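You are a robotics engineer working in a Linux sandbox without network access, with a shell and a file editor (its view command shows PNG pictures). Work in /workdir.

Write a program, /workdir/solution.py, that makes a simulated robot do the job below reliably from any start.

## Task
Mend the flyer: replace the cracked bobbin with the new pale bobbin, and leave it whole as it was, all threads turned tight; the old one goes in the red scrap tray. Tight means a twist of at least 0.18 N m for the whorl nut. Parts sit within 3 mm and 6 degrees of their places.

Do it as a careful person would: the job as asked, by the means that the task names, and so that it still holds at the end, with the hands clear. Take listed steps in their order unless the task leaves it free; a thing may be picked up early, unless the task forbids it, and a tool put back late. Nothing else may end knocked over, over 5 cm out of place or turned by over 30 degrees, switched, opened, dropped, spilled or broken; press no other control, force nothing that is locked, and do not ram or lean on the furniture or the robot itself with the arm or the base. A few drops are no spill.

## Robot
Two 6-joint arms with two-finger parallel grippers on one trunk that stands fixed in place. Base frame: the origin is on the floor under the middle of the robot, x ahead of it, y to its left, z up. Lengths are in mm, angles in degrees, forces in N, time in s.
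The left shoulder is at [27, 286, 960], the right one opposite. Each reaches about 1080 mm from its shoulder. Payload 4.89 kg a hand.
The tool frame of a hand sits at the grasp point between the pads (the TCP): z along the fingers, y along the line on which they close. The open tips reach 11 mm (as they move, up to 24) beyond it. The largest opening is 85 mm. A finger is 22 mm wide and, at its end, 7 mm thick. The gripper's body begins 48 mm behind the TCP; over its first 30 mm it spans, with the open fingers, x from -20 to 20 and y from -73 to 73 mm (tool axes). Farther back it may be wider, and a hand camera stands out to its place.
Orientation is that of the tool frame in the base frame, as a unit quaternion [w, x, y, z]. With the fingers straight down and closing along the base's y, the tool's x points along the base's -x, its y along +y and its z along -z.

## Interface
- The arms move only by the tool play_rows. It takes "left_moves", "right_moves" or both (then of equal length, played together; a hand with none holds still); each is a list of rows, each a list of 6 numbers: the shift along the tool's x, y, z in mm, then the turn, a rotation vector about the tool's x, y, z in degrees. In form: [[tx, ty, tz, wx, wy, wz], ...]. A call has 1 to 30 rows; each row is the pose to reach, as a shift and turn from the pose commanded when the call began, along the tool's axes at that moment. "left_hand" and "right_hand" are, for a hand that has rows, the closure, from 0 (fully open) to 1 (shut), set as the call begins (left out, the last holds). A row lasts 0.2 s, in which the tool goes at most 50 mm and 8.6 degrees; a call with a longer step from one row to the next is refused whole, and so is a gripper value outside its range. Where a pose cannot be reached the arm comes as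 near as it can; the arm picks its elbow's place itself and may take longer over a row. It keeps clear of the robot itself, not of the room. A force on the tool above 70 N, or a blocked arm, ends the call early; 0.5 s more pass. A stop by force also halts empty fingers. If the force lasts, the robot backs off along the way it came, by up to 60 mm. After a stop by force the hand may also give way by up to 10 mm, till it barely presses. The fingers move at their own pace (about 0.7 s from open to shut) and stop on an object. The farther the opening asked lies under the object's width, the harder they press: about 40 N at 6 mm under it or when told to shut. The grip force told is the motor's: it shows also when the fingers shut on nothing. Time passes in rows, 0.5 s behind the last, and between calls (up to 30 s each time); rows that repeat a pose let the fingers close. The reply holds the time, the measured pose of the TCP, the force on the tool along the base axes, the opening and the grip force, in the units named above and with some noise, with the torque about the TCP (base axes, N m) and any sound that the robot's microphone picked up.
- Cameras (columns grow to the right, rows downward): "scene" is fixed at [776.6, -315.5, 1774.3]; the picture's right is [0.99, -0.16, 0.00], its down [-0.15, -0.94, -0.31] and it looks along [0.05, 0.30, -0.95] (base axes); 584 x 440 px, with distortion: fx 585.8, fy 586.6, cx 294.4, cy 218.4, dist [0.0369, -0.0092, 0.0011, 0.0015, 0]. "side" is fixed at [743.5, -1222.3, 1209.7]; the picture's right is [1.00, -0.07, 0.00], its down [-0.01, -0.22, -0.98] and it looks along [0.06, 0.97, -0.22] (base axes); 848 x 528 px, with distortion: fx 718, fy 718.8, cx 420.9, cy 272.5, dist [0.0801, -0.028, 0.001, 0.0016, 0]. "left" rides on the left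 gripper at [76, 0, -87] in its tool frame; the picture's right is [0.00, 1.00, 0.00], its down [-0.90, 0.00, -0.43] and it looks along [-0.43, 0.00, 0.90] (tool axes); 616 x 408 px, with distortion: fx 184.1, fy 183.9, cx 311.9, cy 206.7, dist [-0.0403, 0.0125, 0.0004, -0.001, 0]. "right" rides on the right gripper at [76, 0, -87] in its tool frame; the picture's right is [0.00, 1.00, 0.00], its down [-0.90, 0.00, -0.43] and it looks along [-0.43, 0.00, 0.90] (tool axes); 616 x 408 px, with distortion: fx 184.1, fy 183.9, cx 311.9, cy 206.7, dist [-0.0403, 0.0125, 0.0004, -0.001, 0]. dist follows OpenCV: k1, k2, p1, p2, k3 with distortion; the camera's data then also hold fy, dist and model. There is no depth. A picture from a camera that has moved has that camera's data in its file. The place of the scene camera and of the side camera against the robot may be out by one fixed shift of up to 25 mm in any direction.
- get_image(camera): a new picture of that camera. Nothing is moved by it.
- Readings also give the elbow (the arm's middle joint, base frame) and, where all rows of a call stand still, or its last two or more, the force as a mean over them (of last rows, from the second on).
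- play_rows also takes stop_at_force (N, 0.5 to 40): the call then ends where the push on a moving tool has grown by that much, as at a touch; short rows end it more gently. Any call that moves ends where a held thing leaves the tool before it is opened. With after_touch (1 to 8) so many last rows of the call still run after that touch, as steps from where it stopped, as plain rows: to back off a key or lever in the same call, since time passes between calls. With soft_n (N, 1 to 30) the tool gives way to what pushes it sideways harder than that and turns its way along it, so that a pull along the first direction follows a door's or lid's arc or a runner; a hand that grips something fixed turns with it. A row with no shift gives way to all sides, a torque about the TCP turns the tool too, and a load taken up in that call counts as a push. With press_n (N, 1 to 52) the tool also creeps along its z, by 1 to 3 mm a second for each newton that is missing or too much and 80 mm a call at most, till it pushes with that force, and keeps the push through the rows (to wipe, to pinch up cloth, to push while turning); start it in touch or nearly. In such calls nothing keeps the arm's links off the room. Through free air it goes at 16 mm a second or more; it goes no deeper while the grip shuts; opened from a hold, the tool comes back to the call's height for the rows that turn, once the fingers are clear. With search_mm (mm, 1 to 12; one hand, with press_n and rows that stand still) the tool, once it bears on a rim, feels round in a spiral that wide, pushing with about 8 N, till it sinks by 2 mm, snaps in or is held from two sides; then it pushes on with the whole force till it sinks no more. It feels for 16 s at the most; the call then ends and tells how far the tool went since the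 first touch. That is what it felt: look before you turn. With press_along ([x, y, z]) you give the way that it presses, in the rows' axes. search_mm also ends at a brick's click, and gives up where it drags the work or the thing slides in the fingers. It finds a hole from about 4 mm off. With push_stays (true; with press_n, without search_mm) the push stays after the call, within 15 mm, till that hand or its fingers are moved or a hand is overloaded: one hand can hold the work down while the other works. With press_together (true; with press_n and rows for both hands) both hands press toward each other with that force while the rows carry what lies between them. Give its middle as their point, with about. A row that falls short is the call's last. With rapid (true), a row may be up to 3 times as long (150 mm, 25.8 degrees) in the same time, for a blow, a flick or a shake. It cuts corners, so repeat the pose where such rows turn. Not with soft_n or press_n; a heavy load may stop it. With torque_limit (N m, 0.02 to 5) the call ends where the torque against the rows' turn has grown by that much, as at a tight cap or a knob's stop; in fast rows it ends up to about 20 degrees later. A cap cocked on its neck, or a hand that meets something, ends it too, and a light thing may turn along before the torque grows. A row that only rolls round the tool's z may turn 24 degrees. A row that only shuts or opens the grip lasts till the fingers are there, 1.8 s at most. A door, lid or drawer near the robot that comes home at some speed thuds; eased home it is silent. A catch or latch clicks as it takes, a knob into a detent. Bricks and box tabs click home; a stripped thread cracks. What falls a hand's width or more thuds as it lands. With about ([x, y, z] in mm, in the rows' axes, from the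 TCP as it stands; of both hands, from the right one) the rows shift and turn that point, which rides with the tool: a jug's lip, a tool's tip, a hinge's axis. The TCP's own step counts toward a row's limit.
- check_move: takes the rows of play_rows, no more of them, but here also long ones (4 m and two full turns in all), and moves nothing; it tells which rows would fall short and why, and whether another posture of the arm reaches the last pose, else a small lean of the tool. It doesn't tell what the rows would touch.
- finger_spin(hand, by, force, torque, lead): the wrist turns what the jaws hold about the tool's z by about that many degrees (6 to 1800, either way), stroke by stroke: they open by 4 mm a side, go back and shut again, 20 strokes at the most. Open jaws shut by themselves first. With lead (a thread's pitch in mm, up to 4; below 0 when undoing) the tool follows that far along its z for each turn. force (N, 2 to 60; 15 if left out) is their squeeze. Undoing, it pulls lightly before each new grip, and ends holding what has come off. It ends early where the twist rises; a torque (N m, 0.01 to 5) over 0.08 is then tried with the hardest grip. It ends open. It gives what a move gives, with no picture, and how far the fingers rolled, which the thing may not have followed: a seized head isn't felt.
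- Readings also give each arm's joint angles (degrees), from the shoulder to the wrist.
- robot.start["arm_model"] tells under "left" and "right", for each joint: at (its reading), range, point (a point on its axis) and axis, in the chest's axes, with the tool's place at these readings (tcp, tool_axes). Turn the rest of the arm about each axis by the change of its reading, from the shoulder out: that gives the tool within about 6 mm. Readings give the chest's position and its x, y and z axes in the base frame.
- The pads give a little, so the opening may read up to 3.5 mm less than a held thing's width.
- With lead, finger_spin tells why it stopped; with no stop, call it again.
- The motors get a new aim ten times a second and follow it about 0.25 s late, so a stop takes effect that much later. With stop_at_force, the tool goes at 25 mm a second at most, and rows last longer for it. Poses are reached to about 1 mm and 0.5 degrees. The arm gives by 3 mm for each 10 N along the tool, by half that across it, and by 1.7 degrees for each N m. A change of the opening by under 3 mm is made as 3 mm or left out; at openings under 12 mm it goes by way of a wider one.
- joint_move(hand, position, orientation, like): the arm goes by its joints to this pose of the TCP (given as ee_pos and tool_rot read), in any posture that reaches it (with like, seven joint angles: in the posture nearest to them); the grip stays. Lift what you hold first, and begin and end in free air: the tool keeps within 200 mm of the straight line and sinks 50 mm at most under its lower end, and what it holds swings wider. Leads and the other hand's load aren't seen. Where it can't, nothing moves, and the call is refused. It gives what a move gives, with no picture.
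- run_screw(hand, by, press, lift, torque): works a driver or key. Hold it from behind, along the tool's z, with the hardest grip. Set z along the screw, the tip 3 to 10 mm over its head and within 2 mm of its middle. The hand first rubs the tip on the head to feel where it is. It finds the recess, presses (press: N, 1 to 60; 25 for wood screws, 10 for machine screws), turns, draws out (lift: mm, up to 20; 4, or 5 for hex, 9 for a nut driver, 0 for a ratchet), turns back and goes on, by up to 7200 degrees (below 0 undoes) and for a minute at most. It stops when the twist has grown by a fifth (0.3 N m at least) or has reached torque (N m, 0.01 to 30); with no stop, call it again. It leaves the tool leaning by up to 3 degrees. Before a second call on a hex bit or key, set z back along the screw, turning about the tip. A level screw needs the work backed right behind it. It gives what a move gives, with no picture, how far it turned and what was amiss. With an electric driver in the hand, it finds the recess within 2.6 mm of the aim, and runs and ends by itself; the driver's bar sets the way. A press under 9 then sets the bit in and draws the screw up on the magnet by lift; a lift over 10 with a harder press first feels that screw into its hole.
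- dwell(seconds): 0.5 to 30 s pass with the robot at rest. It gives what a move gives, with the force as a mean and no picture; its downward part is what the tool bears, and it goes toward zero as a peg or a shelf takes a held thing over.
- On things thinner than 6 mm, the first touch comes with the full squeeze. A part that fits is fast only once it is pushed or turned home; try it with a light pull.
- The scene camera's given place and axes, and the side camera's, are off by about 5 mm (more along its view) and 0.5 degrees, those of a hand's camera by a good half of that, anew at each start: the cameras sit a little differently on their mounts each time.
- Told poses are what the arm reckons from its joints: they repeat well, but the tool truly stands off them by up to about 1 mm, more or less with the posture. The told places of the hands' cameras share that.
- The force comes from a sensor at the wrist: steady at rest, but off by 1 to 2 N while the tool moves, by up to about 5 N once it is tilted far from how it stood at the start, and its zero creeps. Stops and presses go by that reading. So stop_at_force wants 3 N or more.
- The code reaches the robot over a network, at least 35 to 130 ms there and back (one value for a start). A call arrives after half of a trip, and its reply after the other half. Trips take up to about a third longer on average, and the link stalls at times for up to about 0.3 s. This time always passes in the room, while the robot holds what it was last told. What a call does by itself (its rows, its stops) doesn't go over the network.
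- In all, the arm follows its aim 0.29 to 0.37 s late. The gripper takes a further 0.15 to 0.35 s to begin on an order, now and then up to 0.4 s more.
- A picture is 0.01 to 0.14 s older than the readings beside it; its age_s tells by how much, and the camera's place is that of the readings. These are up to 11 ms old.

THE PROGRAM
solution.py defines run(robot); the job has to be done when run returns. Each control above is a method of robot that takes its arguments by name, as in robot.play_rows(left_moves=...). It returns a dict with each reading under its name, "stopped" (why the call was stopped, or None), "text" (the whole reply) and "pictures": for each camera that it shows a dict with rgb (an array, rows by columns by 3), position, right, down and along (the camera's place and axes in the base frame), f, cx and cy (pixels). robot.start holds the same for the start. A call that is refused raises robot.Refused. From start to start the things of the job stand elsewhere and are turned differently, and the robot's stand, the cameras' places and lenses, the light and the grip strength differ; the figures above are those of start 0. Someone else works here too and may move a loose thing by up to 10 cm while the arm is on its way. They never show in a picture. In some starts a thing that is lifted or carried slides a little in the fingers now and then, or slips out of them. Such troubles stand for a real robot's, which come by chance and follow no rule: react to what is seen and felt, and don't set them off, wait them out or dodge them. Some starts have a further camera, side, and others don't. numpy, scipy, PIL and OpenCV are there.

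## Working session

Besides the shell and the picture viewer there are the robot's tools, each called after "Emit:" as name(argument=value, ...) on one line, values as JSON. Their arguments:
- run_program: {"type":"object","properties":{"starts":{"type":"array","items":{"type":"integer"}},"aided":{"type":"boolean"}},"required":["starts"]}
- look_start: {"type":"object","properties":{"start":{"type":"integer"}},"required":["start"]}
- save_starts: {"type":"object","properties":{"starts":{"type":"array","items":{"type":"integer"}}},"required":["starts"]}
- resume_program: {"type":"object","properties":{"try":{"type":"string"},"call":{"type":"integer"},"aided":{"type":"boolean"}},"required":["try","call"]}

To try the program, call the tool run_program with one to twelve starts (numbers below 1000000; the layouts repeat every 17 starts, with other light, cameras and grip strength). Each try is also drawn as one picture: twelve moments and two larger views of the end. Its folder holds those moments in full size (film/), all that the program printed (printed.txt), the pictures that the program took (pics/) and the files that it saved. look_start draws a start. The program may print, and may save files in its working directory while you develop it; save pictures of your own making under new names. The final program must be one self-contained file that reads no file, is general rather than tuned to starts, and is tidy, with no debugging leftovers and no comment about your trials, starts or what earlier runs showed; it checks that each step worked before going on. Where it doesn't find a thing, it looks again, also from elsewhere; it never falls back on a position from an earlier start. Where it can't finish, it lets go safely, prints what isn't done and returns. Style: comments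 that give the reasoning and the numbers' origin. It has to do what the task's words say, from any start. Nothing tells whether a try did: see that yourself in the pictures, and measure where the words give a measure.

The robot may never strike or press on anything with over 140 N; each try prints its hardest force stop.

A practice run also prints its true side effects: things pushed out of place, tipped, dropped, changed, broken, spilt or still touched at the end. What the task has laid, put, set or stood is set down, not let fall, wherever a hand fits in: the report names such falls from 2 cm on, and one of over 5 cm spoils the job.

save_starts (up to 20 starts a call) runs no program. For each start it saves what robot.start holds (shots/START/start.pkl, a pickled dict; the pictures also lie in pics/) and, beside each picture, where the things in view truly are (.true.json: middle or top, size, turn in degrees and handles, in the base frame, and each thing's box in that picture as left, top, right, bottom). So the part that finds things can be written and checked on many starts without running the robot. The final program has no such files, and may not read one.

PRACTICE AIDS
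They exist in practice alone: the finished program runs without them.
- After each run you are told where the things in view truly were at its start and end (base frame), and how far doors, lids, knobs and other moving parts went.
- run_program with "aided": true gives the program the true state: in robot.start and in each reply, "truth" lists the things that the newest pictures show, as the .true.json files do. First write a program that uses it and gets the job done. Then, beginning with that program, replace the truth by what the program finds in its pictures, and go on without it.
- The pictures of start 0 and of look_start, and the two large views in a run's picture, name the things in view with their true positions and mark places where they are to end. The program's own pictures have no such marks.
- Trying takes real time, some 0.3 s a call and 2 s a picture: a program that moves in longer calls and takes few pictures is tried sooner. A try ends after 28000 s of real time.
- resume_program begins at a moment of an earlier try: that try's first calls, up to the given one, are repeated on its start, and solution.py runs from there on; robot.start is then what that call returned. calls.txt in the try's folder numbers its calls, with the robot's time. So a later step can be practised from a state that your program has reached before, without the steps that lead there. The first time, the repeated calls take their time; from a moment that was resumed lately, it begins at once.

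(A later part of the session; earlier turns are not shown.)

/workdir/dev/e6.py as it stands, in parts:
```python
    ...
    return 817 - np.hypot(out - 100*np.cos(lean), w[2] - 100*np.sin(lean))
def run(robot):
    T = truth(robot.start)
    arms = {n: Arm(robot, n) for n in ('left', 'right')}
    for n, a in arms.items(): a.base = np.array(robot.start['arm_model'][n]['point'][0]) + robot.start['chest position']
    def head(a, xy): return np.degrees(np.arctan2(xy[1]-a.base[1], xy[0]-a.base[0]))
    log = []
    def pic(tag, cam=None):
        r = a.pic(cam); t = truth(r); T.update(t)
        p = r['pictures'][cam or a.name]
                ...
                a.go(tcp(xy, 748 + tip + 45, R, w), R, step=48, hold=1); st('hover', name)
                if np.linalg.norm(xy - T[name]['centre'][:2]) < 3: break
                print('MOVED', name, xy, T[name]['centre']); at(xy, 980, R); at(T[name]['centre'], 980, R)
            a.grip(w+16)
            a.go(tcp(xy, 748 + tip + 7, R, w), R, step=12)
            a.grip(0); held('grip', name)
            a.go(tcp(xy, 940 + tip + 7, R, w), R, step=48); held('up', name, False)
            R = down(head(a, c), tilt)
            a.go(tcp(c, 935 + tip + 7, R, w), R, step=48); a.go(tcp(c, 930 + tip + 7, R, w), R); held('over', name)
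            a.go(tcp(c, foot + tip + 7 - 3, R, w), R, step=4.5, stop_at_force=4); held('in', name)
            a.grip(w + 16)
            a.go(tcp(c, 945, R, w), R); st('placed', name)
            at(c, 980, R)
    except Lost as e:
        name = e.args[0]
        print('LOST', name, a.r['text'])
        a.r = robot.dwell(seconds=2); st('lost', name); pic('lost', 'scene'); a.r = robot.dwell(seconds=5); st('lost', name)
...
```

Emit:
run_program(starts=[3,4,5,6], aided=true)

```text
start 3: the program ran to its end; ended at 267 s after 188 calls; force stops 0; side effects: none; picture: runs/007_start3/film.png
truly, at the start (base frame, mm): spinning flyer middle [774.0, -63.0, 836.0], turned -55.0 degrees; pale bobbin middle [820.0, 126.0, 788.0], turned -27.0 degrees; nylon spacer middle [779.0, -59.0, 888.0], turned -55.0 degrees; grooved whorl middle [779.0, -59.0, 902.0], turned -55.0 degrees; whorl nut middle [779.0, -59.0, 918.0], turned -55.0 degrees; cracked bobbin middle [779.0, -59.0, 844.0], turned -55.0 degrees; red scrap tray top [1008.0, -133.0, 752.0], turned -133.0 degrees
truly, at the end (base frame, mm): spinning flyer middle [774.0, -63.0, 836.0], turned -55.0 degrees; pale bobbin middle [779.0, -59.0, 844.0], turned -37.0 degrees; nylon spacer middle [779.0, -59.0, 888.0], turned -53.0 degrees; grooved whorl middle [779.0, -59.0, 902.0], turned -36.0 degrees; whorl nut middle [779.0, -59.0, 924.0], turned -81.0 degrees; cracked bobbin middle [1017.0, -131.0, 792.0], turned -57.0 degrees; red scrap tray top [1008.0, -133.0, 752.0], turned -133.0 degrees; blue work board middle [799.0, -5.0, 744.0], turned -43.0 degrees; scrap tray middle [1008.0, -133.0, 763.0], turned -43.0 degrees; flyer leaflet middle [976.0, 249.0, 873.0], turned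 -44.0 degrees
0] gap 25.6 42.8 F [-0.6 -0.3  0. ] 
up       nylon spacer    t 220.3 rel [ 0.2 -0.6 20.6] tilt 0 at [566.0, 161.0, 944.0] gap 25.6 42.7 F [ 0.  -0.1 -0.2] 
over     nylon spacer    t 223.2 rel [-0.  -0.4 21.3] tilt 0 at [779.0, -59.0, 933.0] gap 25.6 42.8 F [-0.3 -0.3  0. ] 
in       nylon spacer    t 226.4 rel [ 0.2 -0.  20.9] tilt 0 at [779.0, -59.0, 888.0] gap 25.6 42.6 F [0.  0.5 1.2] stopped in row 11 (right hand): the force on the tool changed by as much as was asked; the commanded
placed   nylon spacer    t 228.8 rel [ 0.  -0.1 72.8] tilt 0 at [779.0, -59.0, 888.0] gap 42.4 0.0 F [ 0.   0.  -0.4] 
high     grooved whorl   t 231.6 rel [ -1.4  -1.7 223.7] tilt 0 at [600.0, 36.0, 757.0] gap 85.3 0.0 F [-0.7 -0.2  0.3] 
hover    grooved whorl   t 233.3 rel [ 0.3  0.4 50.7] tilt 0 at [600.0, 36.0, 757.0] gap 85.3 0.1 F [-0.6 -0.1  0.2] 
grip     grooved whorl   t 238.3 rel [-0.8 -0.6 11.9] tilt 0 at [601.0, 36.0, 757.0] gap 55.2 43.2 F [ 0.  -0.5  0.6] 
up       grooved whorl   t 240.1 rel [-0.1 -0.4 11.7] tilt 0 at [599.0, 36.0, 950.0] gap 55.2 42.7 F [-0.5  0.  -0.3] 
over     grooved whorl   t 242.7 rel [-1.  -0.  12.1] tilt 0 at [780.0, -58.0, 939.0] gap 55.2 42.6 F [-0.1  0.1  0.1] 
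in       grooved whorl   t 244.0 rel [-0.7 -0.1 11.9] tilt 1 at [780.0, -58.0, 933.0] gap 55.2 42.1 F [-0.1 -0.6 -0.3] stopped in row 4 (right hand): the force on the tool changed by as much as was asked; the commanded 
placed   grooved whorl   t 246.2 rel [-0.3  1.1 55.3] tilt 0 at [779.0, -59.0, 902.0] gap 72.0 0.1 F [-0.1 -0.4 -0.1] 
high     whorl nut       t 249.2 rel [ 2.200e+00 -2.000e-01  2.265e+02] tilt 0 at [539.0, 90.0, 755.0] gap 84.8 0.0 F [-0.4  0.  -0.1] 
hover    whorl nut       t 251.0 rel [-0.3 -0.5 57.5] tilt 0 at [539.0, 90.0, 755.0] gap 84.8 0.0 F [-0.3  0.  -0.3] 
grip     whorl nut       t 257.0 rel [-1.  -0.5 19.1] tilt 1 at [540.0, 90.0, 755.0] gap 25.2 43.6 F [-0.5 -0.4  0.4] 
up       whorl nut       t 258.7 rel [-0.1 -0.5 19.7] tilt 1 at [540.0, 90.0, 947.0] gap 25.2 42.9 F [-0.6  0.3 -1.2] 
over     whorl nut       t 261.5 rel [-0.7 -0.6 19.1] tilt 1 at [780.0, -59.0, 938.0] gap 25.2 42.9 F [-0.3 -0.4 -0.2] 
in       whorl nut       t 263.2 rel [-0.2  0.  18.8] tilt 0 at [779.0, -59.0, 924.0] gap 25.2 43.0 F [-0.1 -0.5  0.8] stopped in row 6 (right hand): the force on the tool changed by as much as was asked; the commanded 
placed   whorl nut       t 265.5 rel [-0.1 -0.7 37.9] tilt 0 at [779.0, -59.0, 924.0] gap 42.4 0.1 F [ 0.2  0.  -0.6]

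start 4: the program ran to its end; ended at 248 s after 180 calls; force stops 0; side effects: none; picture: runs/007_start4/film.png
truly, at the start (base frame, mm): spinning flyer middle [459.0, -477.0, 836.0], turned -130.0 degrees; pale bobbin middle [494.0, -318.0, 788.0], turned 117.0 degrees; nylon spacer middle [464.0, -481.0, 888.0], turned -130.0 degrees; grooved whorl middle [464.0, -481.0, 902.0], turned -130.0 degrees; whorl nut middle [464.0, -481.0, 918.0], turned -130.0 degrees; cracked bobbin middle [464.0, -481.0, 844.0], turned -130.0 degrees; red scrap tray top [486.0, -684.0, 752.0], turned 180.0 degrees; blue work board middle [438.0, -443.0, 744.0], turned -90.0 degrees
truly, at the end (base frame, mm): spinning flyer middle [459.0, -478.0, 836.0], turned -129.0 degrees; pale bobbin middle [464.0, -483.0, 844.0], turned 99.0 degrees; nylon spacer middle [465.0, -482.0, 888.0], turned -126.0 degrees; grooved whorl middle [464.0, -483.0, 902.0], turned -129.0 degrees; whorl nut middle [464.0, -482.0, 924.0], turned -155.0 degrees; cracked bobbin middle [486.0, -686.0, 792.0], turned -152.0 degrees; red scrap tray top [486.0, -684.0, 752.0], turned 180.0 degrees; blue work board middle [438.0, -443.0, 744.0], turned -90.0 degrees; scrap tray middle [486.0, -684.0, 763.0], turned -90.0 degrees; flyer leaflet middle [745.0, -546.0, 873.0], turned -86.0 degrees
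.0 F [-0.4  0.2  0.5] 
up       nylon spacer    t 201.2 rel [ 1.3 -1.1 21. ] tilt 1 at [330.0, -689.0, 944.0] gap 25.6 40.6 F [-0.8  0.2 -0.2] 
over     nylon spacer    t 203.9 rel [ 1.3 -0.6 21.1] tilt 1 at [462.0, -482.0, 934.0] gap 25.6 40.8 F [-0.8  0.5  0.3] 
in       nylon spacer    t 206.7 rel [ 1.8 -0.5 21.1] tilt 0 at [463.0, -482.0, 895.0] gap 25.6 40.5 F [-0.7  0.1 -0.1] stopped in row 11 (right hand): the force on the tool changed by as much as was asked; the commanded
placed   nylon spacer    t 209.1 rel [-1.4  1.1 73.6] tilt 0 at [465.0, -482.0, 888.0] gap 42.4 0.1 F [-0.6  0.6 -0.3] 
high     grooved whorl   t 212.0 rel [ -3.5  -3.  223.1] tilt 0 at [333.0, -230.0, 757.0] gap 84.8 0.0 F [-0.3 -0.3  0.1] 
hover    grooved whorl   t 213.7 rel [ 0.7 -0.  50.1] tilt 0 at [333.0, -230.0, 757.0] gap 84.8 0.1 F [-0.7  0.7  0.6] 
grip     grooved whorl   t 218.5 rel [ 0.5 -0.7 12.9] tilt 0 at [333.0, -231.0, 757.0] gap 55.6 40.4 F [-1.5  0.1  2. ] 
up       grooved whorl   t 220.0 rel [ 0.5 -0.2 12.9] tilt 0 at [333.0, -231.0, 948.0] gap 55.6 40.8 F [-0.5  0.7 -0.8] 
over     grooved whorl   t 222.8 rel [-0.2 -0.1 13.3] tilt 0 at [465.0, -481.0, 938.0] gap 55.6 40.6 F [-0.6  0.3  0. ] 
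in       grooved whorl   t 225.6 rel [ 0.1 -0.7 12.7] tilt 0 at [464.0, -483.0, 902.0] gap 55.6 40.5 F [-0.4  0.1  0.7] stopped in row 9 (right hand): the force on the tool changed by as much as was asked; the commanded 
placed   grooved whorl   t 227.9 rel [-1.  -1.1 56.3] tilt 0 at [464.0, -483.0, 902.0] gap 72.4 0.0 F [-0.6  0.6 -0.6] 
high     whorl nut       t 230.2 rel [  0.    0.6 226.2] tilt 0 at [331.0, -608.0, 755.0] gap 85.2 0.1 F [-0.4  0.6 -0.2] 
hover    whorl nut       t 232.0 rel [-0.7  0.8 57.7] tilt 0 at [331.0, -608.0, 755.0] gap 85.2 0.1 F [-0.6  0.8  0.4] 
grip     whorl nut       t 236.9 rel [ 0.3 -0.6 20.1] tilt 0 at [331.0, -609.0, 755.0] gap 25.6 40.5 F [-0.5  0.6  0.4] 
up       whorl nut       t 239.4 rel [ 0.6 -0.3 19.8] tilt 0 at [330.0, -609.0, 945.0] gap 25.6 41.1 F [-0.3  0.9 -0.3] 
over     whorl nut       t 243.4 rel [ 1.1 -0.6 19.8] tilt 0 at [463.0, -482.0, 937.0] gap 25.6 40.4 F [-0.2  0.6 -0.3] 
in       whorl nut       t 244.7 rel [ 0.1 -0.4 20.2] tilt 0 at [464.0, -482.0, 930.0] gap 25.6 40.7 F [-0.3  0.3 -0.5] stopped in row 4 (right hand): the force on the tool changed by as much as was asked; the commanded 
placed   whorl nut       t 246.9 rel [-0.7  0.3 38. ] tilt 0 at [464.0, -482.0, 924.0] gap 42.4 0.0 F [-0.4  0.5 -0.1]

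start 5: the program ran to its end; ended at 271 s after 181 calls; force stops 0; side effects: none; picture: runs/007_start5/film.png
truly, at the start (base frame, mm): spinning flyer middle [836.0, 161.0, 836.0], turned -47.0 degrees; pale bobbin middle [628.0, 354.0, 788.0], turned -19.0 degrees; nylon spacer middle [841.0, 165.0, 888.0], turned -47.0 degrees; grooved whorl middle [841.0, 165.0, 902.0], turned -47.0 degrees; whorl nut middle [841.0, 165.0, 918.0], turned -47.0 degrees; cracked bobbin middle [841.0, 165.0, 844.0], turned -47.0 degrees; red scrap tray top [968.0, -13.0, 752.0], turned -136.0 degrees
truly, at the end (base frame, mm): spinning flyer middle [836.0, 161.0, 836.0], turned -47.0 degrees; pale bobbin middle [842.0, 166.0, 844.0], turned -30.0 degrees; nylon spacer middle [842.0, 165.0, 888.0], turned -59.0 degrees; grooved whorl middle [841.0, 165.0, 902.0], turned -51.0 degrees; whorl nut middle [841.0, 165.0, 924.0], turned -79.0 degrees; cracked bobbin middle [978.0, -16.0, 792.0], turned -57.0 degrees; red scrap tray top [968.0, -13.0, 752.0], turned -136.0 degrees; blue work board middle [765.0, 124.0, 744.0], turned -46.0 degrees; flyer leaflet middle [1041.0, 314.0, 873.0], turned -40.0 degrees; scrap tray middle [968.0, -13.0, 763.0], turned -46.0 degrees
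25.0, 752.0] gap 25.6 43.3 F [-0.5  0.   0. ] 
up       nylon spacer    t 220.6 rel [ 1.   0.1 20.4] tilt 1 at [618.0, 225.0, 945.0] gap 25.6 43.8 F [-0.1 -0.4  0.2] 
over     nylon spacer    t 223.4 rel [ 1.   0.6 21.1] tilt 0 at [841.0, 166.0, 935.0] gap 25.6 44.3 F [-0.3  0.1  0.6] 
in       nylon spacer    t 226.4 rel [ 0.4  0.8 20.2] tilt 0 at [841.0, 166.0, 896.0] gap 25.6 43.6 F [ 0.2  0.3 -0.1] stopped in row 12 (left hand): the force on the tool changed by as much as was asked; the commanded 
placed   nylon spacer    t 228.9 rel [-1.5 -0.3 73.1] tilt 0 at [842.0, 165.0, 888.0] gap 42.4 0.0 F [-0.1  0.3 -0.6] 
high     grooved whorl   t 232.2 rel [ -0.3   0.3 223.7] tilt 0 at [540.0, 207.0, 757.0] gap 85.2 0.0 F [-0.6  0.  -0.3] 
hover    grooved whorl   t 234.0 rel [ 0.6 -0.  50. ] tilt 0 at [540.0, 207.0, 757.0] gap 85.2 0.0 F [-0.3 -0.2  0.4] 
grip     grooved whorl   t 239.2 rel [ 0.3  0.  12.3] tilt 0 at [540.0, 207.0, 757.0] gap 54.8 43.6 F [-0.2  0.3  0.3] 
up       grooved whorl   t 240.8 rel [-1.  -0.1 12.4] tilt 1 at [539.0, 207.0, 949.0] gap 54.8 43.5 F [-0.6  1.  -0.5] 
over     grooved whorl   t 243.8 rel [-0.   0.1 12.1] tilt 0 at [841.0, 165.0, 940.0] gap 54.0 41.1 F [-0.3  0.3  0. ] 
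in       grooved whorl   t 246.8 rel [-0.1  0.1 12.2] tilt 0 at [841.0, 165.0, 902.0] gap 54.0 40.0 F [0.5 0.  0.6] stopped in row 10 (left hand): the force on the tool changed by as much as was asked; the commanded 
placed   grooved whorl   t 249.3 rel [ 0.  -0.6 55. ] tilt 0 at [841.0, 165.0, 902.0] gap 72.0 0.0 F [-0.2  0.  -0.3] 
high     whorl nut       t 252.8 rel [ -1.9   0.6 226.8] tilt 0 at [486.0, 265.0, 755.0] gap 84.8 0.0 F [0.  0.6 0.1] 
hover    whorl nut       t 254.6 rel [ 0.4 -0.8 57.4] tilt 0 at [486.0, 265.0, 755.0] gap 84.8 0.0 F [-0.1  0.3  0.8] 
grip     whorl nut       t 260.5 rel [-0.3  0.8 19.8] tilt 0 at [486.0, 266.0, 755.0] gap 26.4 43.7 F [ 0.3  0.3 -0.4] 
up       whorl nut       t 262.1 rel [ 0.1 -0.4 19.5] tilt 0 at [486.0, 265.0, 947.0] gap 26.4 44.0 F [-1.1  0.3 -0.2] 
over     whorl nut       t 266.3 rel [-0.5  0.3 19.2] tilt 1 at [841.0, 165.0, 937.0] gap 26.4 44.0 F [-0.4  0.9 -0.2] 
in       whorl nut       t 268.0 rel [-0.3  0.1 19.4] tilt 0 at [841.0, 165.0, 924.0] gap 26.4 43.6 F [-1.2  0.8  0.9] stopped in row 5 (left hand): the force on the tool changed by as much as was asked; the commanded p
placed   whorl nut       t 270.3 rel [-0.6  0.3 37.4] tilt 0 at [841.0, 165.0, 924.0] gap 42.0 0.0 F [ 0.2  1.1 -0.5]

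start 6: the program ran to its end; ended at 203 s after 125 calls; force stops 0; side effects: none; picture: runs/007_start6/film.png
truly, at the start (base frame, mm): spinning flyer middle [819.0, -112.0, 836.0], turned -36.0 degrees; pale bobbin middle [770.0, 150.0, 788.0], turned 86.0 degrees; nylon spacer middle [822.0, -107.0, 888.0], turned -36.0 degrees; grooved whorl middle [822.0, -107.0, 902.0], turned -36.0 degrees; whorl nut middle [822.0, -107.0, 918.0], turned -36.0 degrees; cracked bobbin middle [822.0, -107.0, 844.0], turned -36.0 degrees; red scrap tray top [988.0, -218.0, 752.0], turned -134.0 degrees
truly, at the end (base frame, mm): spinning flyer middle [818.0, -112.0, 836.0], turned -36.0 degrees; pale bobbin middle [818.0, 16.0, 775.0], turned 43.0 degrees; nylon spacer middle [619.0, -75.0, 752.0], turned -26.0 degrees; grooved whorl middle [562.0, -20.0, 757.0], turned -20.0 degrees; whorl nut middle [503.0, 35.0, 755.0], turned -29.0 degrees; cracked bobbin middle [994.0, -217.0, 792.0], turned -46.0 degrees; red scrap tray top [988.0, -218.0, 752.0], turned -134.0 degrees; blue work board middle [780.0, -88.0, 744.0], turned -44.0 degrees; scrap tray middle [988.0, -218.0, 763.0], turned -44.0 degrees; flyer leaflet middle [1013.0, 165.0, 873.0], turned -52.0 degrees
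 0.2 F [0.4 0.  0.8] 
grip     cracked bobbin  t 169.0 rel [14.5  0.1 44.3] tilt 0 at [822.0, -107.0, 844.0] gap 55.6 41.7 F [-0.4 -0.4  0.1] 
off      cracked bobbin  t 172.2 rel [14.6  0.1 44.6] tilt 0 at [822.0, -107.0, 980.0] gap 55.6 41.6 F [ 0.  -0.6 -0.7] 
carried  cracked bobbin  t 174.2 rel [14.1  0.5 44.3] tilt 0 at [994.0, -216.0, 980.0] gap 55.6 41.8 F [-0.3  0.5 -1.1] 
low      cracked bobbin  t 175.8 rel [14.7 -0.2 44.6] tilt 0 at [994.0, -217.0, 800.0] gap 55.6 42.0 F [-0.4  0.6 -0.3] 
set      cracked bobbin  t 177.8 rel [14.9 -0.3 44.5] tilt 0 at [994.0, -217.0, 792.0] gap 55.6 41.6 F [0.4 0.8 1.5] stopped in row 7 (right hand): the force on the tool changed by as much as was asked; the commanded 
tray     cracked bobbin  t 180.7 rel [ 73.1  -0.6 172.8] tilt 0 at [994.0, -217.0, 792.0] gap 71.6 0.0 F [ 0.2  0.1 -0.5] 
pale by right 15
high     pale bobbin     t 183.3 rel [ 50.6   0.8 185.4] tilt 0 at [770.0, 150.0, 788.0] gap 85.3 0.1 F [-0.6 -0.5  0.1] 
hover    pale bobbin     t 185.0 rel [18.7 -1.  83.6] tilt 0 at [770.0, 150.0, 788.0] gap 85.3 0.0 F [-0.6 -0.2  0.5] 
grip     pale bobbin     t 190.2 rel [ 9.1  0.  47.1] tilt 0 at [770.0, 150.0, 788.0] gap 55.6 41.9 F [0.3 0.1 0.7] 
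up       pale bobbin     t 191.9 rel [ 9.4  0.1 46.9] tilt 0 at [770.0, 150.0, 979.0] gap 55.6 41.5 F [-0.5 -0.4 -0.3] 
over     pale bobbin     t 194.8 rel [ 17.6 114.7 245.5] tilt 90 at [818.0, 16.0, 775.0] gap 0.0 33.6 F [-0.2  0.4  0. ] 
LOST pale bobbin clock: 194.8
left_ee_pos: [419.8, 469.1, 1180.3]
left_tool_rot: [0.0, 0.0, 1.0, 0.0]
left_contact_force: [-0.3, -0.2, -0.4]
left_moment: [0.03, -0.04, 0.0]
left_finger_gap: 85.3
left_grip_force: 0.1
left_joint angles: [-29.4, -20.6, 0.0, 101.1, 80.6, 90.0, -29.5]
left_elbow: [-66.0, 340.9, 1358.0]
right_ee_pos: [818.4, -108.1, 1016.5]
right_tool_rot: [0.129, -0.193, 0.972, 0.026]
right_contact_force: [-0.2, 0.4, 0.0]
right_moment: [-0.09, -0.03, -0.04]
right_finger_gap: 0.0
right_grip_force: 33.6
right_joint angles: [12.1, 38.2, 0.0, 62.0, 115.1, 87.3, -9.9]
right_elbow: [315.1, -357.8, 1294.0]
right joints allow a turn about the tool's z of: [180.0, -160.0]
chest position: [-0.0, -0.0, 960.1]
chest axes: [[1.0, -0.0001, 0.0], [0.0001, 1.0, 0.0001], [0.0, -0.0001, 1.0]]
lost     pale bobbin     t 197.4 rel [ 17.9 115.1 245.5] tilt 90 at [818.0, 16.0, 775.0] gap 0.0 33.4 F [0.1 0.3 0.1] 
lost     pale bobbin     t 203.2 rel [ 18.  115.  245.5] tilt 90 at [818.0, 16.0, 775.0] gap 0.0 33.0 F [0.1 0.2 0. ]
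```

```bash
cd /workdir; ls runs
```

```text
002_start0
003_start0
004_start1
005_start1
006_start1
007_start3
007_start4
007_start5
007_start6
```

```bash
cd /workdir; sed -i "s/^def run(robot):/def run(robot):\n    import sys; sys.stdout = open('out.txt', 'w', buffering=1); np.set_printoptions(suppress=True)/" dev/e6.py; sed -i "s/R, step=48); a.go(tcp(c, 930/R, step=48); held('carried', name, False); a.go(tcp(c, 930/" dev/e6.py; cat dev/base.py dev/e6.py > solution.py
```

```text
(no output)
```

Emit:
run_program(starts=[0,2,7,8,9,10,11,12,13,14,15,16], aided=true)

```text
start 0: the program ran to its end; ended at 275 s after 188 calls; force stops 0; side effects: none; picture: runs/008_start0/film.png
truly, at the start (base frame, mm): spinning flyer middle [764.0, -48.0, 836.0], turned -45.0 degrees; pale bobbin middle [856.0, 84.0, 788.0], turned 9.0 degrees; nylon spacer middle [768.0, -44.0, 888.0], turned -45.0 degrees; grooved whorl middle [768.0, -44.0, 902.0], turned -45.0 degrees; whorl nut middle [768.0, -44.0, 918.0], turned -45.0 degrees; cracked bobbin middle [768.0, -44.0, 844.0], turned -45.0 degrees; red scrap tray top [953.0, -111.0, 752.0], turned -137.0 degrees
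truly, at the end (base frame, mm): spinning flyer middle [764.0, -49.0, 836.0], turned -45.0 degrees; pale bobbin middle [769.0, -44.0, 844.0], turned 4.0 degrees; nylon spacer middle [768.0, -44.0, 888.0], turned -44.0 degrees; grooved whorl middle [768.0, -44.0, 902.0], turned -45.0 degrees; whorl nut middle [768.0, -44.0, 924.0], turned -79.0 degrees; cracked bobbin middle [958.0, -109.0, 792.0], turned -54.0 degrees; red scrap tray top [953.0, -111.0, 752.0], turned -137.0 degrees; blue work board middle [753.0, 31.0, 744.0], turned -47.0 degrees; scrap tray middle [953.0, -111.0, 763.0], turned -47.0 degrees; flyer leaflet middle [1071.0, 182.0, 873.0], turned -45.0 degrees

start 2: the program ran to its end; ended at 191 s after 122 calls; force stops 0; side effects: none; picture: runs/008_start2/film.png
truly, at the start (base frame, mm): spinning flyer middle [571.0, 34.0, 836.0], turned -92.0 degrees; pale bobbin middle [633.0, 186.0, 788.0], turned 16.0 degrees; nylon spacer middle [578.0, 34.0, 888.0], turned -92.0 degrees; grooved whorl middle [578.0, 34.0, 902.0], turned -92.0 degrees; whorl nut middle [578.0, 34.0, 918.0], turned -92.0 degrees; cracked bobbin middle [578.0, 34.0, 844.0], turned -92.0 degrees; red scrap tray top [871.0, -79.0, 752.0], turned -131.0 degrees; blue work board middle [658.0, 41.0, 744.0], turned -41.0 degrees
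truly, at the end (base frame, mm): spinning flyer middle [571.0, 34.0, 836.0], turned -93.0 degrees; pale bobbin middle [624.0, 181.0, 775.0], turned -26.0 degrees; nylon spacer middle [470.0, 275.0, 752.0], turned -84.0 degrees; grooved whorl middle [418.0, 214.0, 757.0], turned -86.0 degrees; whorl nut middle [367.0, 155.0, 755.0], turned -132.0 degrees; cracked bobbin middle [876.0, -84.0, 792.0], turned -87.0 degrees; red scrap tray top [871.0, -79.0, 752.0], turned -131.0 degrees; blue work board middle [658.0, 41.0, 744.0], turned -41.0 degrees; flyer leaflet middle [910.0, 275.0, 873.0], turned -54.0 degrees

start 7: the program ran to its end; ended at 249 s after 181 calls; force stops 0; side effects: none; picture: runs/008_start7/film.png
truly, at the start (base frame, mm): spinning flyer middle [662.0, -153.0, 836.0], turned -88.0 degrees; pale bobbin middle [639.0, 41.0, 788.0], turned -72.0 degrees; nylon spacer middle [669.0, -153.0, 888.0], turned -88.0 degrees; grooved whorl middle [669.0, -153.0, 902.0], turned -87.0 degrees; whorl nut middle [669.0, -153.0, 918.0], turned -87.0 degrees; cracked bobbin middle [669.0, -153.0, 844.0], turned -88.0 degrees; red scrap tray top [855.0, -238.0, 752.0], turned -137.0 degrees; blue work board middle [654.0, -97.0, 744.0], turned -47.0 degrees
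truly, at the end (base frame, mm): spinning flyer middle [662.0, -152.0, 836.0], turned -87.0 degrees; pale bobbin middle [668.0, -151.0, 844.0], turned -86.0 degrees; nylon spacer middle [669.0, -151.0, 888.0], turned -85.0 degrees; grooved whorl middle [668.0, -152.0, 902.0], turned -84.0 degrees; whorl nut middle [668.0, -151.0, 924.0], turned -82.0 degrees; cracked bobbin middle [854.0, -237.0, 792.0], turned -97.0 degrees; red scrap tray top [855.0, -238.0, 752.0], turned -137.0 degrees; blue work board middle [654.0, -97.0, 744.0], turned -47.0 degrees; scrap tray middle [855.0, -238.0, 763.0], turned -47.0 degrees; flyer leaflet middle [903.0, 169.0, 873.0], turned -53.0 degrees

start 8: the program ran to its end; ended at 252 s after 177 calls; force stops 0; side effects: none; picture: runs/008_start8/film.png
truly, at the start (base frame, mm): spinning flyer middle [571.0, -10.0, 836.0], turned 6.0 degrees; pale bobbin middle [579.0, 256.0, 788.0], turned 140.0 degrees; nylon spacer middle [570.0, -4.0, 888.0], turned 6.0 degrees; grooved whorl middle [570.0, -4.0, 902.0], turned 6.0 degrees; whorl nut middle [570.0, -4.0, 918.0], turned 6.0 degrees; cracked bobbin middle [570.0, -4.0, 844.0], turned 6.0 degrees; red scrap tray top [848.0, -155.0, 752.0], turned -135.0 degrees; blue work board middle [644.0, -19.0, 744.0], turned -45.0 degrees
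truly, at the end (base frame, mm): spinning flyer middle [571.0, -10.0, 836.0], turned 6.0 degrees; pale bobbin middle [570.0, -4.0, 844.0], turned 127.0 degrees; nylon spacer middle [571.0, -3.0, 888.0], turned 7.0 degrees; grooved whorl middle [570.0, -3.0, 902.0], turned 4.0 degrees; whorl nut middle [444.0, 44.0, 755.0], turned 98.0 degrees; cracked bobbin middle [848.0, -152.0, 792.0], turned -17.0 degrees; red scrap tray top [848.0, -155.0, 752.0], turned -135.0 degrees; blue work board middle [644.0, -19.0, 744.0], turned -45.0 degrees

start 9: the program ran to its end; ended at 267 s after 180 calls; force stops 0; side effects: none; picture: runs/008_start9/film.png
truly, at the start (base frame, mm): spinning flyer middle [693.0, -88.0, 836.0], turned -92.0 degrees; pale bobbin middle [682.0, 119.0, 788.0], turned -92.0 degrees; nylon spacer middle [699.0, -88.0, 888.0], turned -92.0 degrees; grooved whorl middle [699.0, -88.0, 902.0], turned -92.0 degrees; whorl nut middle [699.0, -88.0, 918.0], turned -92.0 degrees; cracked bobbin middle [699.0, -88.0, 844.0], turned -92.0 degrees; red scrap tray top [944.0, -248.0, 752.0], turned -138.0 degrees; blue work board middle [745.0, -104.0, 744.0], turned -48.0 degrees
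truly, at the end (base frame, mm): spinning flyer middle [693.0, -88.0, 836.0], turned -92.0 degrees; pale bobbin middle [699.0, -89.0, 844.0], turned -105.0 degrees; nylon spacer middle [699.0, -88.0, 888.0], turned -92.0 degrees; grooved whorl middle [699.0, -88.0, 902.0], turned -90.0 degrees; whorl nut middle [699.0, -88.0, 924.0], turned -114.0 degrees; cracked bobbin middle [947.0, -247.0, 792.0], turned -108.0 degrees; red scrap tray top [944.0, -248.0, 752.0], turned -138.0 degrees; blue work board middle [745.0, -104.0, 744.0], turned -48.0 degrees; scrap tray middle [944.0, -248.0, 763.0], turned -48.0 degrees; flyer leaflet middle [975.0, 174.0, 873.0], turned -51.0 degrees

start 10: the program ran to its end; ended at 248 s after 180 calls; force stops 0; side effects: none; picture: runs/008_start10/film.png
truly, at the start (base frame, mm): spinning flyer middle [715.0, -127.0, 836.0], turned -47.0 degrees; pale bobbin middle [590.0, 114.0, 788.0], turned 174.0 degrees; nylon spacer middle [719.0, -123.0, 888.0], turned -47.0 degrees; grooved whorl middle [719.0, -123.0, 902.0], turned -47.0 degrees; whorl nut middle [719.0, -123.0, 918.0], turned -47.0 degrees; cracked bobbin middle [719.0, -123.0, 844.0], turned -47.0 degrees; red scrap tray top [896.0, -235.0, 752.0], turned -133.0 degrees
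truly, at the end (base frame, mm): spinning flyer middle [714.0, -127.0, 836.0], turned -47.0 degrees; pale bobbin middle [719.0, -124.0, 844.0], turned 154.0 degrees; nylon spacer middle [719.0, -123.0, 888.0], turned -47.0 degrees; grooved whorl middle [719.0, -123.0, 902.0], turned -47.0 degrees; whorl nut middle [719.0, -123.0, 924.0], turned -77.0 degrees; cracked bobbin middle [897.0, -234.0, 792.0], turned -59.0 degrees; red scrap tray top [896.0, -235.0, 752.0], turned -133.0 degrees; blue work board middle [687.0, -107.0, 744.0], turned -43.0 degrees; scrap tray middle [896.0, -235.0, 763.0], turned -43.0 degrees; flyer leaflet middle [1019.0, 26.0, 873.0], turned -46.0 degrees

start 11: the program ran to its end; ended at 263 s after 188 calls; force stops 0; side effects: none; picture: runs/008_start11/film.png
truly, at the start (base frame, mm): spinning flyer middle [685.0, -18.0, 836.0], turned -97.0 degrees; pale bobbin middle [706.0, 227.0, 788.0], turned -97.0 degrees; nylon spacer middle [692.0, -19.0, 888.0], turned -97.0 degrees; grooved whorl middle [692.0, -19.0, 902.0], turned -97.0 degrees; whorl nut middle [692.0, -19.0, 918.0], turned -97.0 degrees; cracked bobbin middle [692.0, -19.0, 844.0], turned -97.0 degrees; red scrap tray top [935.0, -167.0, 752.0], turned -135.0 degrees; blue work board middle [731.0, -32.0, 744.0], turned -45.0 degrees
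truly, at the end (base frame, mm): spinning flyer middle [685.0, -18.0, 836.0], turned -97.0 degrees; pale bobbin middle [692.0, -18.0, 844.0], turned -115.0 degrees; nylon spacer middle [692.0, -19.0, 888.0], turned -97.0 degrees; grooved whorl middle [692.0, -19.0, 902.0], turned -96.0 degrees; whorl nut middle [692.0, -19.0, 924.0], turned -120.0 degrees; cracked bobbin middle [938.0, -166.0, 792.0], turned -113.0 degrees; red scrap tray top [935.0, -167.0, 752.0], turned -135.0 degrees; blue work board middle [731.0, -32.0, 744.0], turned -45.0 degrees; scrap tray middle [935.0, -167.0, 763.0], turned -45.0 degrees; flyer leaflet middle [964.0, 251.0, 873.0], turned -41.0 degrees

start 12: the program ran to its end; ended at 248 s after 180 calls; force stops 0; side effects: none; picture: runs/008_start12/film.png
truly, at the start (base frame, mm): spinning flyer middle [608.0, -58.0, 836.0], turned -71.0 degrees; pale bobbin middle [707.0, 117.0, 788.0], turned -81.0 degrees; nylon spacer middle [614.0, -55.0, 888.0], turned -71.0 degrees; grooved whorl middle [614.0, -55.0, 902.0], turned -71.0 degrees; whorl nut middle [614.0, -55.0, 918.0], turned -71.0 degrees; cracked bobbin middle [614.0, -55.0, 844.0], turned -71.0 degrees; red scrap tray top [907.0, -182.0, 752.0], turned -134.0 degrees
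truly, at the end (base frame, mm): spinning flyer middle [608.0, -57.0, 836.0], turned -71.0 degrees; pale bobbin middle [614.0, -55.0, 844.0], turned -87.0 degrees; nylon spacer middle [614.0, -55.0, 888.0], turned -72.0 degrees; grooved whorl middle [614.0, -55.0, 902.0], turned -75.0 degrees; whorl nut middle [614.0, -55.0, 924.0], turned -110.0 degrees; cracked bobbin middle [909.0, -182.0, 792.0], turned -91.0 degrees; red scrap tray top [907.0, -182.0, 752.0], turned -134.0 degrees; blue work board middle [699.0, -52.0, 744.0], turned -44.0 degrees; scrap tray middle [907.0, -182.0, 763.0], turned -44.0 degrees; flyer leaflet middle [988.0, 131.0, 873.0], turned -57.0 degrees

start 13: the program ran to its end; ended at 271 s after 188 calls; force stops 0; side effects: none; picture: runs/008_start13/film.png
truly, at the start (base frame, mm): spinning flyer middle [754.0, 172.0, 836.0], turned -103.0 degrees; pale bobbin middle [692.0, 334.0, 788.0], turned -140.0 degrees; nylon spacer middle [760.0, 170.0, 888.0], turned -103.0 degrees; grooved whorl middle [760.0, 170.0, 902.0], turned -103.0 degrees; whorl nut middle [760.0, 170.0, 918.0], turned -103.0 degrees; cracked bobbin middle [760.0, 170.0, 844.0], turned -103.0 degrees; red scrap tray top [948.0, -37.0, 752.0], turned -137.0 degrees
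truly, at the end (base frame, mm): spinning flyer middle [754.0, 171.0, 836.0], turned -103.0 degrees; pale bobbin middle [760.0, 169.0, 844.0], turned -157.0 degrees; nylon spacer middle [760.0, 169.0, 888.0], turned -99.0 degrees; grooved whorl middle [760.0, 169.0, 902.0], turned -104.0 degrees; whorl nut middle [760.0, 169.0, 924.0], turned -163.0 degrees; cracked bobbin middle [954.0, -42.0, 792.0], turned -111.0 degrees; red scrap tray top [948.0, -38.0, 752.0], turned -137.0 degrees; blue work board middle [747.0, 103.0, 744.0], turned -47.0 degrees; flyer leaflet middle [1052.0, 300.0, 873.0], turned -31.0 degrees; scrap tray middle [948.0, -38.0, 763.0], turned -47.0 degrees

start 14: the program ran to its end; ended at 277 s after 176 calls; force stops 0; side effects: none; picture: runs/008_start14/film.png
truly, at the start (base frame, mm): spinning flyer middle [726.0, 4.0, 836.0], turned -23.0 degrees; pale bobbin middle [606.0, 237.0, 788.0], turned 135.0 degrees; nylon spacer middle [728.0, 10.0, 888.0], turned -23.0 degrees; grooved whorl middle [728.0, 10.0, 902.0], turned -23.0 degrees; whorl nut middle [728.0, 10.0, 918.0], turned -23.0 degrees; cracked bobbin middle [728.0, 10.0, 844.0], turned -23.0 degrees; red scrap tray top [871.0, -117.0, 752.0], turned -136.0 degrees; blue work board middle [668.0, 20.0, 744.0], turned -46.0 degrees
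truly, at the end (base frame, mm): spinning flyer middle [725.0, 4.0, 836.0], turned -23.0 degrees; pale bobbin middle [728.0, 10.0, 844.0], turned 111.0 degrees; nylon spacer middle [728.0, 10.0, 888.0], turned -35.0 degrees; grooved whorl middle [728.0, 10.0, 902.0], turned -27.0 degrees; whorl nut middle [374.0, 134.0, 755.0], turned 27.0 degrees; cracked bobbin middle [876.0, -119.0, 792.0], turned -33.0 degrees; red scrap tray top [871.0, -117.0, 752.0], turned -136.0 degrees; blue work board middle [668.0, 20.0, 744.0], turned -46.0 degrees

start 15: the program ran to its end; ended at 270 s after 184 calls; force stops 0; side effects: none; picture: runs/008_start15/film.png
truly, at the start (base frame, mm): spinning flyer middle [798.0, -75.0, 836.0], turned -38.0 degrees; pale bobbin middle [712.0, 109.0, 788.0], turned -151.0 degrees; nylon spacer middle [802.0, -70.0, 888.0], turned -38.0 degrees; grooved whorl middle [802.0, -70.0, 902.0], turned -38.0 degrees; whorl nut middle [802.0, -70.0, 918.0], turned -38.0 degrees; cracked bobbin middle [802.0, -70.0, 844.0], turned -38.0 degrees; red scrap tray top [909.0, -193.0, 752.0], turned -132.0 degrees
truly, at the end (base frame, mm): spinning flyer middle [798.0, -75.0, 836.0], turned -38.0 degrees; pale bobbin middle [802.0, -70.0, 844.0], turned -164.0 degrees; nylon spacer middle [802.0, -71.0, 888.0], turned -43.0 degrees; grooved whorl middle [802.0, -70.0, 902.0], turned -38.0 degrees; whorl nut middle [802.0, -70.0, 924.0], turned -82.0 degrees; cracked bobbin middle [911.0, -192.0, 792.0], turned -49.0 degrees; red scrap tray top [909.0, -193.0, 752.0], turned -132.0 degrees; blue work board middle [697.0, -70.0, 744.0], turned -42.0 degrees; scrap tray middle [909.0, -193.0, 763.0], turned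 -42.0 degrees; flyer leaflet middle [952.0, 184.0, 873.0], turned -44.0 degrees

start 16: the program ran to its end; ended at 118 s after 60 calls; force stops 0; side effects: none; picture: runs/008_start16/film.png
truly, at the start (base frame, mm): spinning flyer middle [720.0, 0.0, 836.0], turned -21.0 degrees; pale bobbin middle [652.0, 272.0, 788.0], turned -97.0 degrees; grooved whorl middle [723.0, 6.0, 902.0], turned -21.0 degrees; whorl nut middle [723.0, 6.0, 918.0], turned -21.0 degrees; cracked bobbin middle [723.0, 6.0, 844.0], turned -21.0 degrees; red scrap tray top [985.0, -125.0, 752.0], turned -133.0 degrees
truly, at the end (base frame, mm): spinning flyer middle [721.0, 0.0, 836.0], turned -21.0 degrees; pale bobbin middle [652.0, 272.0, 788.0], turned -97.0 degrees; grooved whorl middle [723.0, 6.0, 902.0], turned -21.0 degrees; whorl nut middle [723.0, 6.0, 924.0], turned 118.0 degrees; cracked bobbin middle [723.0, 6.0, 844.0], turned -21.0 degrees; red scrap tray top [985.0, -125.0, 752.0], turned -133.0 degrees; blue work board middle [774.0, 0.0, 744.0], turned -43.0 degrees; scrap tray middle [985.0, -125.0, 763.0], turned -43.0 degrees; flyer leaflet middle [1029.0, 241.0, 873.0], turned -53.0 degrees
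```

```bash
cd /workdir; for d in runs/00[78]*; do echo "== $d"; grep -E -B1 'LOST' $d/out.txt | cut -c1-260; grep -E '^lost|MOVED|^    \||pale by' $d/out.txt | cut -c1-160|uniq; done
```

```text
== runs/007_start3
== runs/007_start4
== runs/007_start5
== runs/007_start6
== runs/008_start0
pale by left 5
== runs/008_start10
pale by right 0
== runs/008_start11
pale by left 0
== runs/008_start12
pale by right 0
== runs/008_start13
pale by left 0
MOVED pale bobbin [692. 333.] [635.0, 369.0, 788.0]
MOVED pale bobbin [635. 369.] [629.0, 373.0, 788.0]
== runs/008_start14
up       whorl nut       t 268.4 rel [ -6.2 -29.6 210.5] tilt 180 at [374.0, 134.0, 755.0] gap 0.0 28.8 F [-0.1  0.2 -0.4] stopped in row 4 (left hand): the held thing left the tool; the commanded pose is now the measured o
LOST whorl nut clock: 268.4
pale by left 0
lost     whorl nut       t 271.0 rel [ -6.7 -30.  210.4] tilt 180 at [374.0, 134.0, 755.0] gap 0.0 28.8 F [-0.3  0.2 -0.4] 
lost     whorl nut       t 276.9 rel [ -6.7 -30.  210.4] tilt 180 at [374.0, 134.0, 755.0] gap 0.0 28.9 F [-0.3  0.1 -0.1] 
== runs/008_start15
pale by right 0
MOVED grooved whorl [513. -43.] [567.0, -81.0, 757.0]
== runs/008_start16
off      whorl nut       t 109.0 rel [ 0.4 -0.  44.7] tilt 0 at [723.0, 6.0, 924.0] gap 0.0 27.0 F [-0.4 -0.5 -0.5] stopped in row 3 (left hand): the held thing left the tool; the commanded pose is now the measured o
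LOST whorl nut clock: 109.0
lost     whorl nut       t 111.8 rel [ 0.3  0.1 44.6] tilt 0 at [723.0, 6.0, 924.0] gap 0.0 26.4 F [-0.5 -0.6 -0.1] 
lost     whorl nut       t 117.7 rel [ 0.3  0.1 44.6] tilt 0 at [723.0, 6.0, 924.0] gap 0.0 27.3 F [-0.3 -0.7 -0.4] 
== runs/008_start2
    | heard: thud
LOST pale bobbin clock: 182.9
pale by left 0
    | heard: thud
lost     pale bobbin     t 185.5 rel [  6.   -8.4 253.1] tilt 90 at [624.0, 181.0, 775.0] gap 0.0 34.5 F [ 0.8 -0.3 -0.5] 
lost     pale bobbin     t 191.2 rel [  6.   -8.4 253.1] tilt 90 at [624.0, 181.0, 775.0] gap 0.0 34.7 F [ 0.7  0.  -0.7] 
== runs/008_start7
pale by right 0
== runs/008_start8
up       whorl nut       t 244.1 rel [ -1.5 -40.  184.8] tilt 180 at [444.0, 44.0, 755.0] gap 0.0 33.4 F [ 0.4 -0.2 -0.2] stopped in row 5 (right hand): the held thing left the tool; the commanded pose is now the measured 
LOST whorl nut clock: 244.1
pale by right 5
lost     whorl nut       t 246.7 rel [ -1.9 -40.1 184.7] tilt 180 at [444.0, 44.0, 755.0] gap 0.0 33.0 F [ 0.4 -0.2  0. ] 
lost     whorl nut       t 252.3 rel [ -1.9 -40.1 184.7] tilt 180 at [444.0, 44.0, 755.0] gap 0.0 33.2 F [0.3 0.  0.2] 
== runs/008_start9
pale by right 0grep: runs/007_start3/out.txt: No such file or directory
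grep: runs/007_start3/out.txt: No such file or directory
grep: runs/007_start4/out.txt: No such file or directory
grep: runs/007_start4/out.txt: No such file or directory
grep: runs/007_start5/out.txt: No such file or directory
grep: runs/007_start5/out.txt: No such file or directory
grep: runs/007_start6/out.txt: No such file or directory
grep: runs/007_start6/out.txt: No such file or directory
```

```bash
cd /workdir; python3 - <<'EOF'
import glob,re,os,numpy as np
for d in sorted(glob.glob('runs/00[78]*')):
    f=d+'/out.txt' if os.path.exists(d+'/out.txt') else d+'/printed.txt'
    prev=None;n=0
    for l in open(f):
        m=re.match(r'(\w+)\s+(\w+ \w+)\s+t ([\d.]+) rel \[(.*?)\] tilt (\d+) at (.*?) gap ([\d.]+) ([\d.]+)',l)
        if not m: continue
        tag,name,t,rel,tilt,at,gap,gf=m.groups(); rel=np.array(rel.split(),float)
        n+=tag=='stroke'
        cur=(tag,name,t,rel,int(tilt),float(gap),float(gf))
        if prev and tag in('off','turned','carried','low','up','over') and prev[1]==name and (np.abs(rel-prev[3]).max()>1.5 or abs(cur[4]-prev[4])>1 or abs(cur[5]-prev[5])>.5): print(d[-7:],prev,'->',cur[0],cur[2:])
        prev=cur
    print(d,n,'strokes')
EOF
```

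```text
runs/007_start3 7 strokes
runs/007_start4 7 strokes
_start5 ('up', 'grooved whorl', '240.8', array([-1. , -0.1, 12.4]), 1, 54.8, 43.5) -> over ('243.8', array([-0. ,  0.1, 12.1]), 0, 54.0, 41.1)
runs/007_start5 7 strokes
_start6 ('up', 'pale bobbin', '191.9', array([ 9.4,  0.1, 46.9]), 0, 55.6, 41.5) -> over ('194.8', array([ 17.6, 114.7, 245.5]), 90, 0.0, 33.6)
runs/007_start6 7 strokes
runs/008_start0 7 strokes
start10 ('up', 'grooved whorl', '222.8', array([ 0.1,  0.3, 12.4]), 0, 53.2, 39.9) -> carried ('224.5', array([ 1.1, -0.2,  9.9]), 0, 53.2, 39.6)
runs/008_start10 7 strokes
runs/008_start11 7 strokes
runs/008_start12 7 strokes
start13 ('off', 'whorl nut', '106.4', array([ 0.3,  1.1, 18.8]), 1, 25.7, 39.8) -> turned ('110.0', array([ 0.6, -0.5, 19.7]), 0, 25.7, 40.0)
runs/008_start13 7 strokes
start14 ('grip', 'cracked bobbin', '173.0', array([18. ,  0.2, 42.5]), 0, 55.1, 35.9) -> off ('176.3', array([18.6, -0.3, 41.9]), 0, 53.3, 29.9)
start14 ('up', 'pale bobbin', '196.1', array([-1.1, -0.6, 48.5]), 0, 55.1, 35.7) -> carried ('198.7', array([-0.5, -0.6, 48. ]), 0, 53.6, 35.9)
start14 ('grip', 'whorl nut', '266.7', array([ 0.1,  0.7, 19.8]), 1, 25.9, 36.3) -> up ('268.4', array([ -6.2, -29.6, 210.5]), 180, 0.0, 28.8)
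runs/008_start14 7 strokes
runs/008_start15 7 strokes
start16 ('pull', 'whorl nut', '107.3', array([-0. ,  0.1, 19.6]), 0, 26.4, 35.1) -> off ('109.0', array([ 0.4, -0. , 44.7]), 0, 0.0, 27.0)
runs/008_start16 7 strokes
_start2 ('grip', 'pale bobbin', '181.0', array([ 0.8,  0.6, 47.7]), 1, 53.5, 44.8) -> up ('182.9', array([  6.9, -14.2, 247. ]), 100, 42.4, 0.1)
runs/008_start2 7 strokes
runs/008_start7 7 strokes
_start8 ('grip', 'whorl nut', '242.6', array([ 0.5,  0.1, 19.3]), 0, 26.5, 43.8) -> up ('244.1', array([ -1.5, -40. , 184.8]), 180, 0.0, 33.4)
runs/008_start8 7 strokes
runs/008_start9 7 strokes
```

```bash
cd /workdir; cat > dev/data.py <<'EOF'
import glob,pickle,numpy as np,cv2
def logs(pat='runs/00[78]*'):
    for d in sorted(glob.glob(pat)):
        try: L=pickle.load(open(d+'/log.pkl','rb'))
        except Exception as e: continue
        yield d.split('start')[1],L
def proj(c,p):
    d=np.array(p,float)-c['position']; z=d@c['along']; return c['cx']+c['f']*(d@c['right'])/z, c['cy']+c['fy']*(d@c['down'])/z
def sheet(ims,cols,out):
    ims=list(ims)
    while len(ims)%cols: ims.append(ims[0]*0)
    cv2.imwrite(out,np.vstack([np.hstack(ims[i:i+cols]) for i in range(0,len(ims),cols)])[:,:,::-1])
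def crop(e,p,half,size,txt=''):
    im=cv2.resize(cv2.getRectSubPix(np.ascontiguousarray(e['pic']['rgb']),(2*half,2*half),tuple(map(float,proj(e['pic'],p)))),(size,size),interpolation=cv2.INTER_CUBIC)
    cv2.putText(im,txt,(2,12),0,.45,(255,255,0),1); return im
EOF
cd /workdir; python3 - <<'EOF'
import sys; sys.path.insert(0,'dev')
from data import *
ims=[];lost=[]
for s,L in logs():
    for e in L:
        if e['tag'].startswith('lost:') and not any(s==x[0] for x in lost): lost.append((s,crop(e,e['truth'][e['tag'][5:]]['centre'],50,320,s)))
    for tag in ('hover:whorl nut','over:whorl nut','hover:nylon spacer','over:nylon spacer','hover:grooved whorl','over:grooved whorl','hover:pale bobbin','over:pale bobbin'):
        E=[e for e in L if e['tag']==tag]
        if s in ('2','6','16','8','14'): continue
        e=E[-1]; n=tag.split(':')[1]; t=e['truth'][n]
        ims.append(crop(e,[*t['centre'][:2],t['foot_top_z'][1]-(20 if 'bobbin' in n else 4)],28 if t['size'][0]<30 else 60,150,s))
A=np.array(ims).reshape(-1,8,150,150,3).transpose(1,0,2,3,4)
sheet(A.reshape(-1,150,150,3),A.shape[1],'/tmp/m0.png')
sheet([x[1] for x in lost],5,'/tmp/m1.png')
EOF
```

```text
(no output)
```

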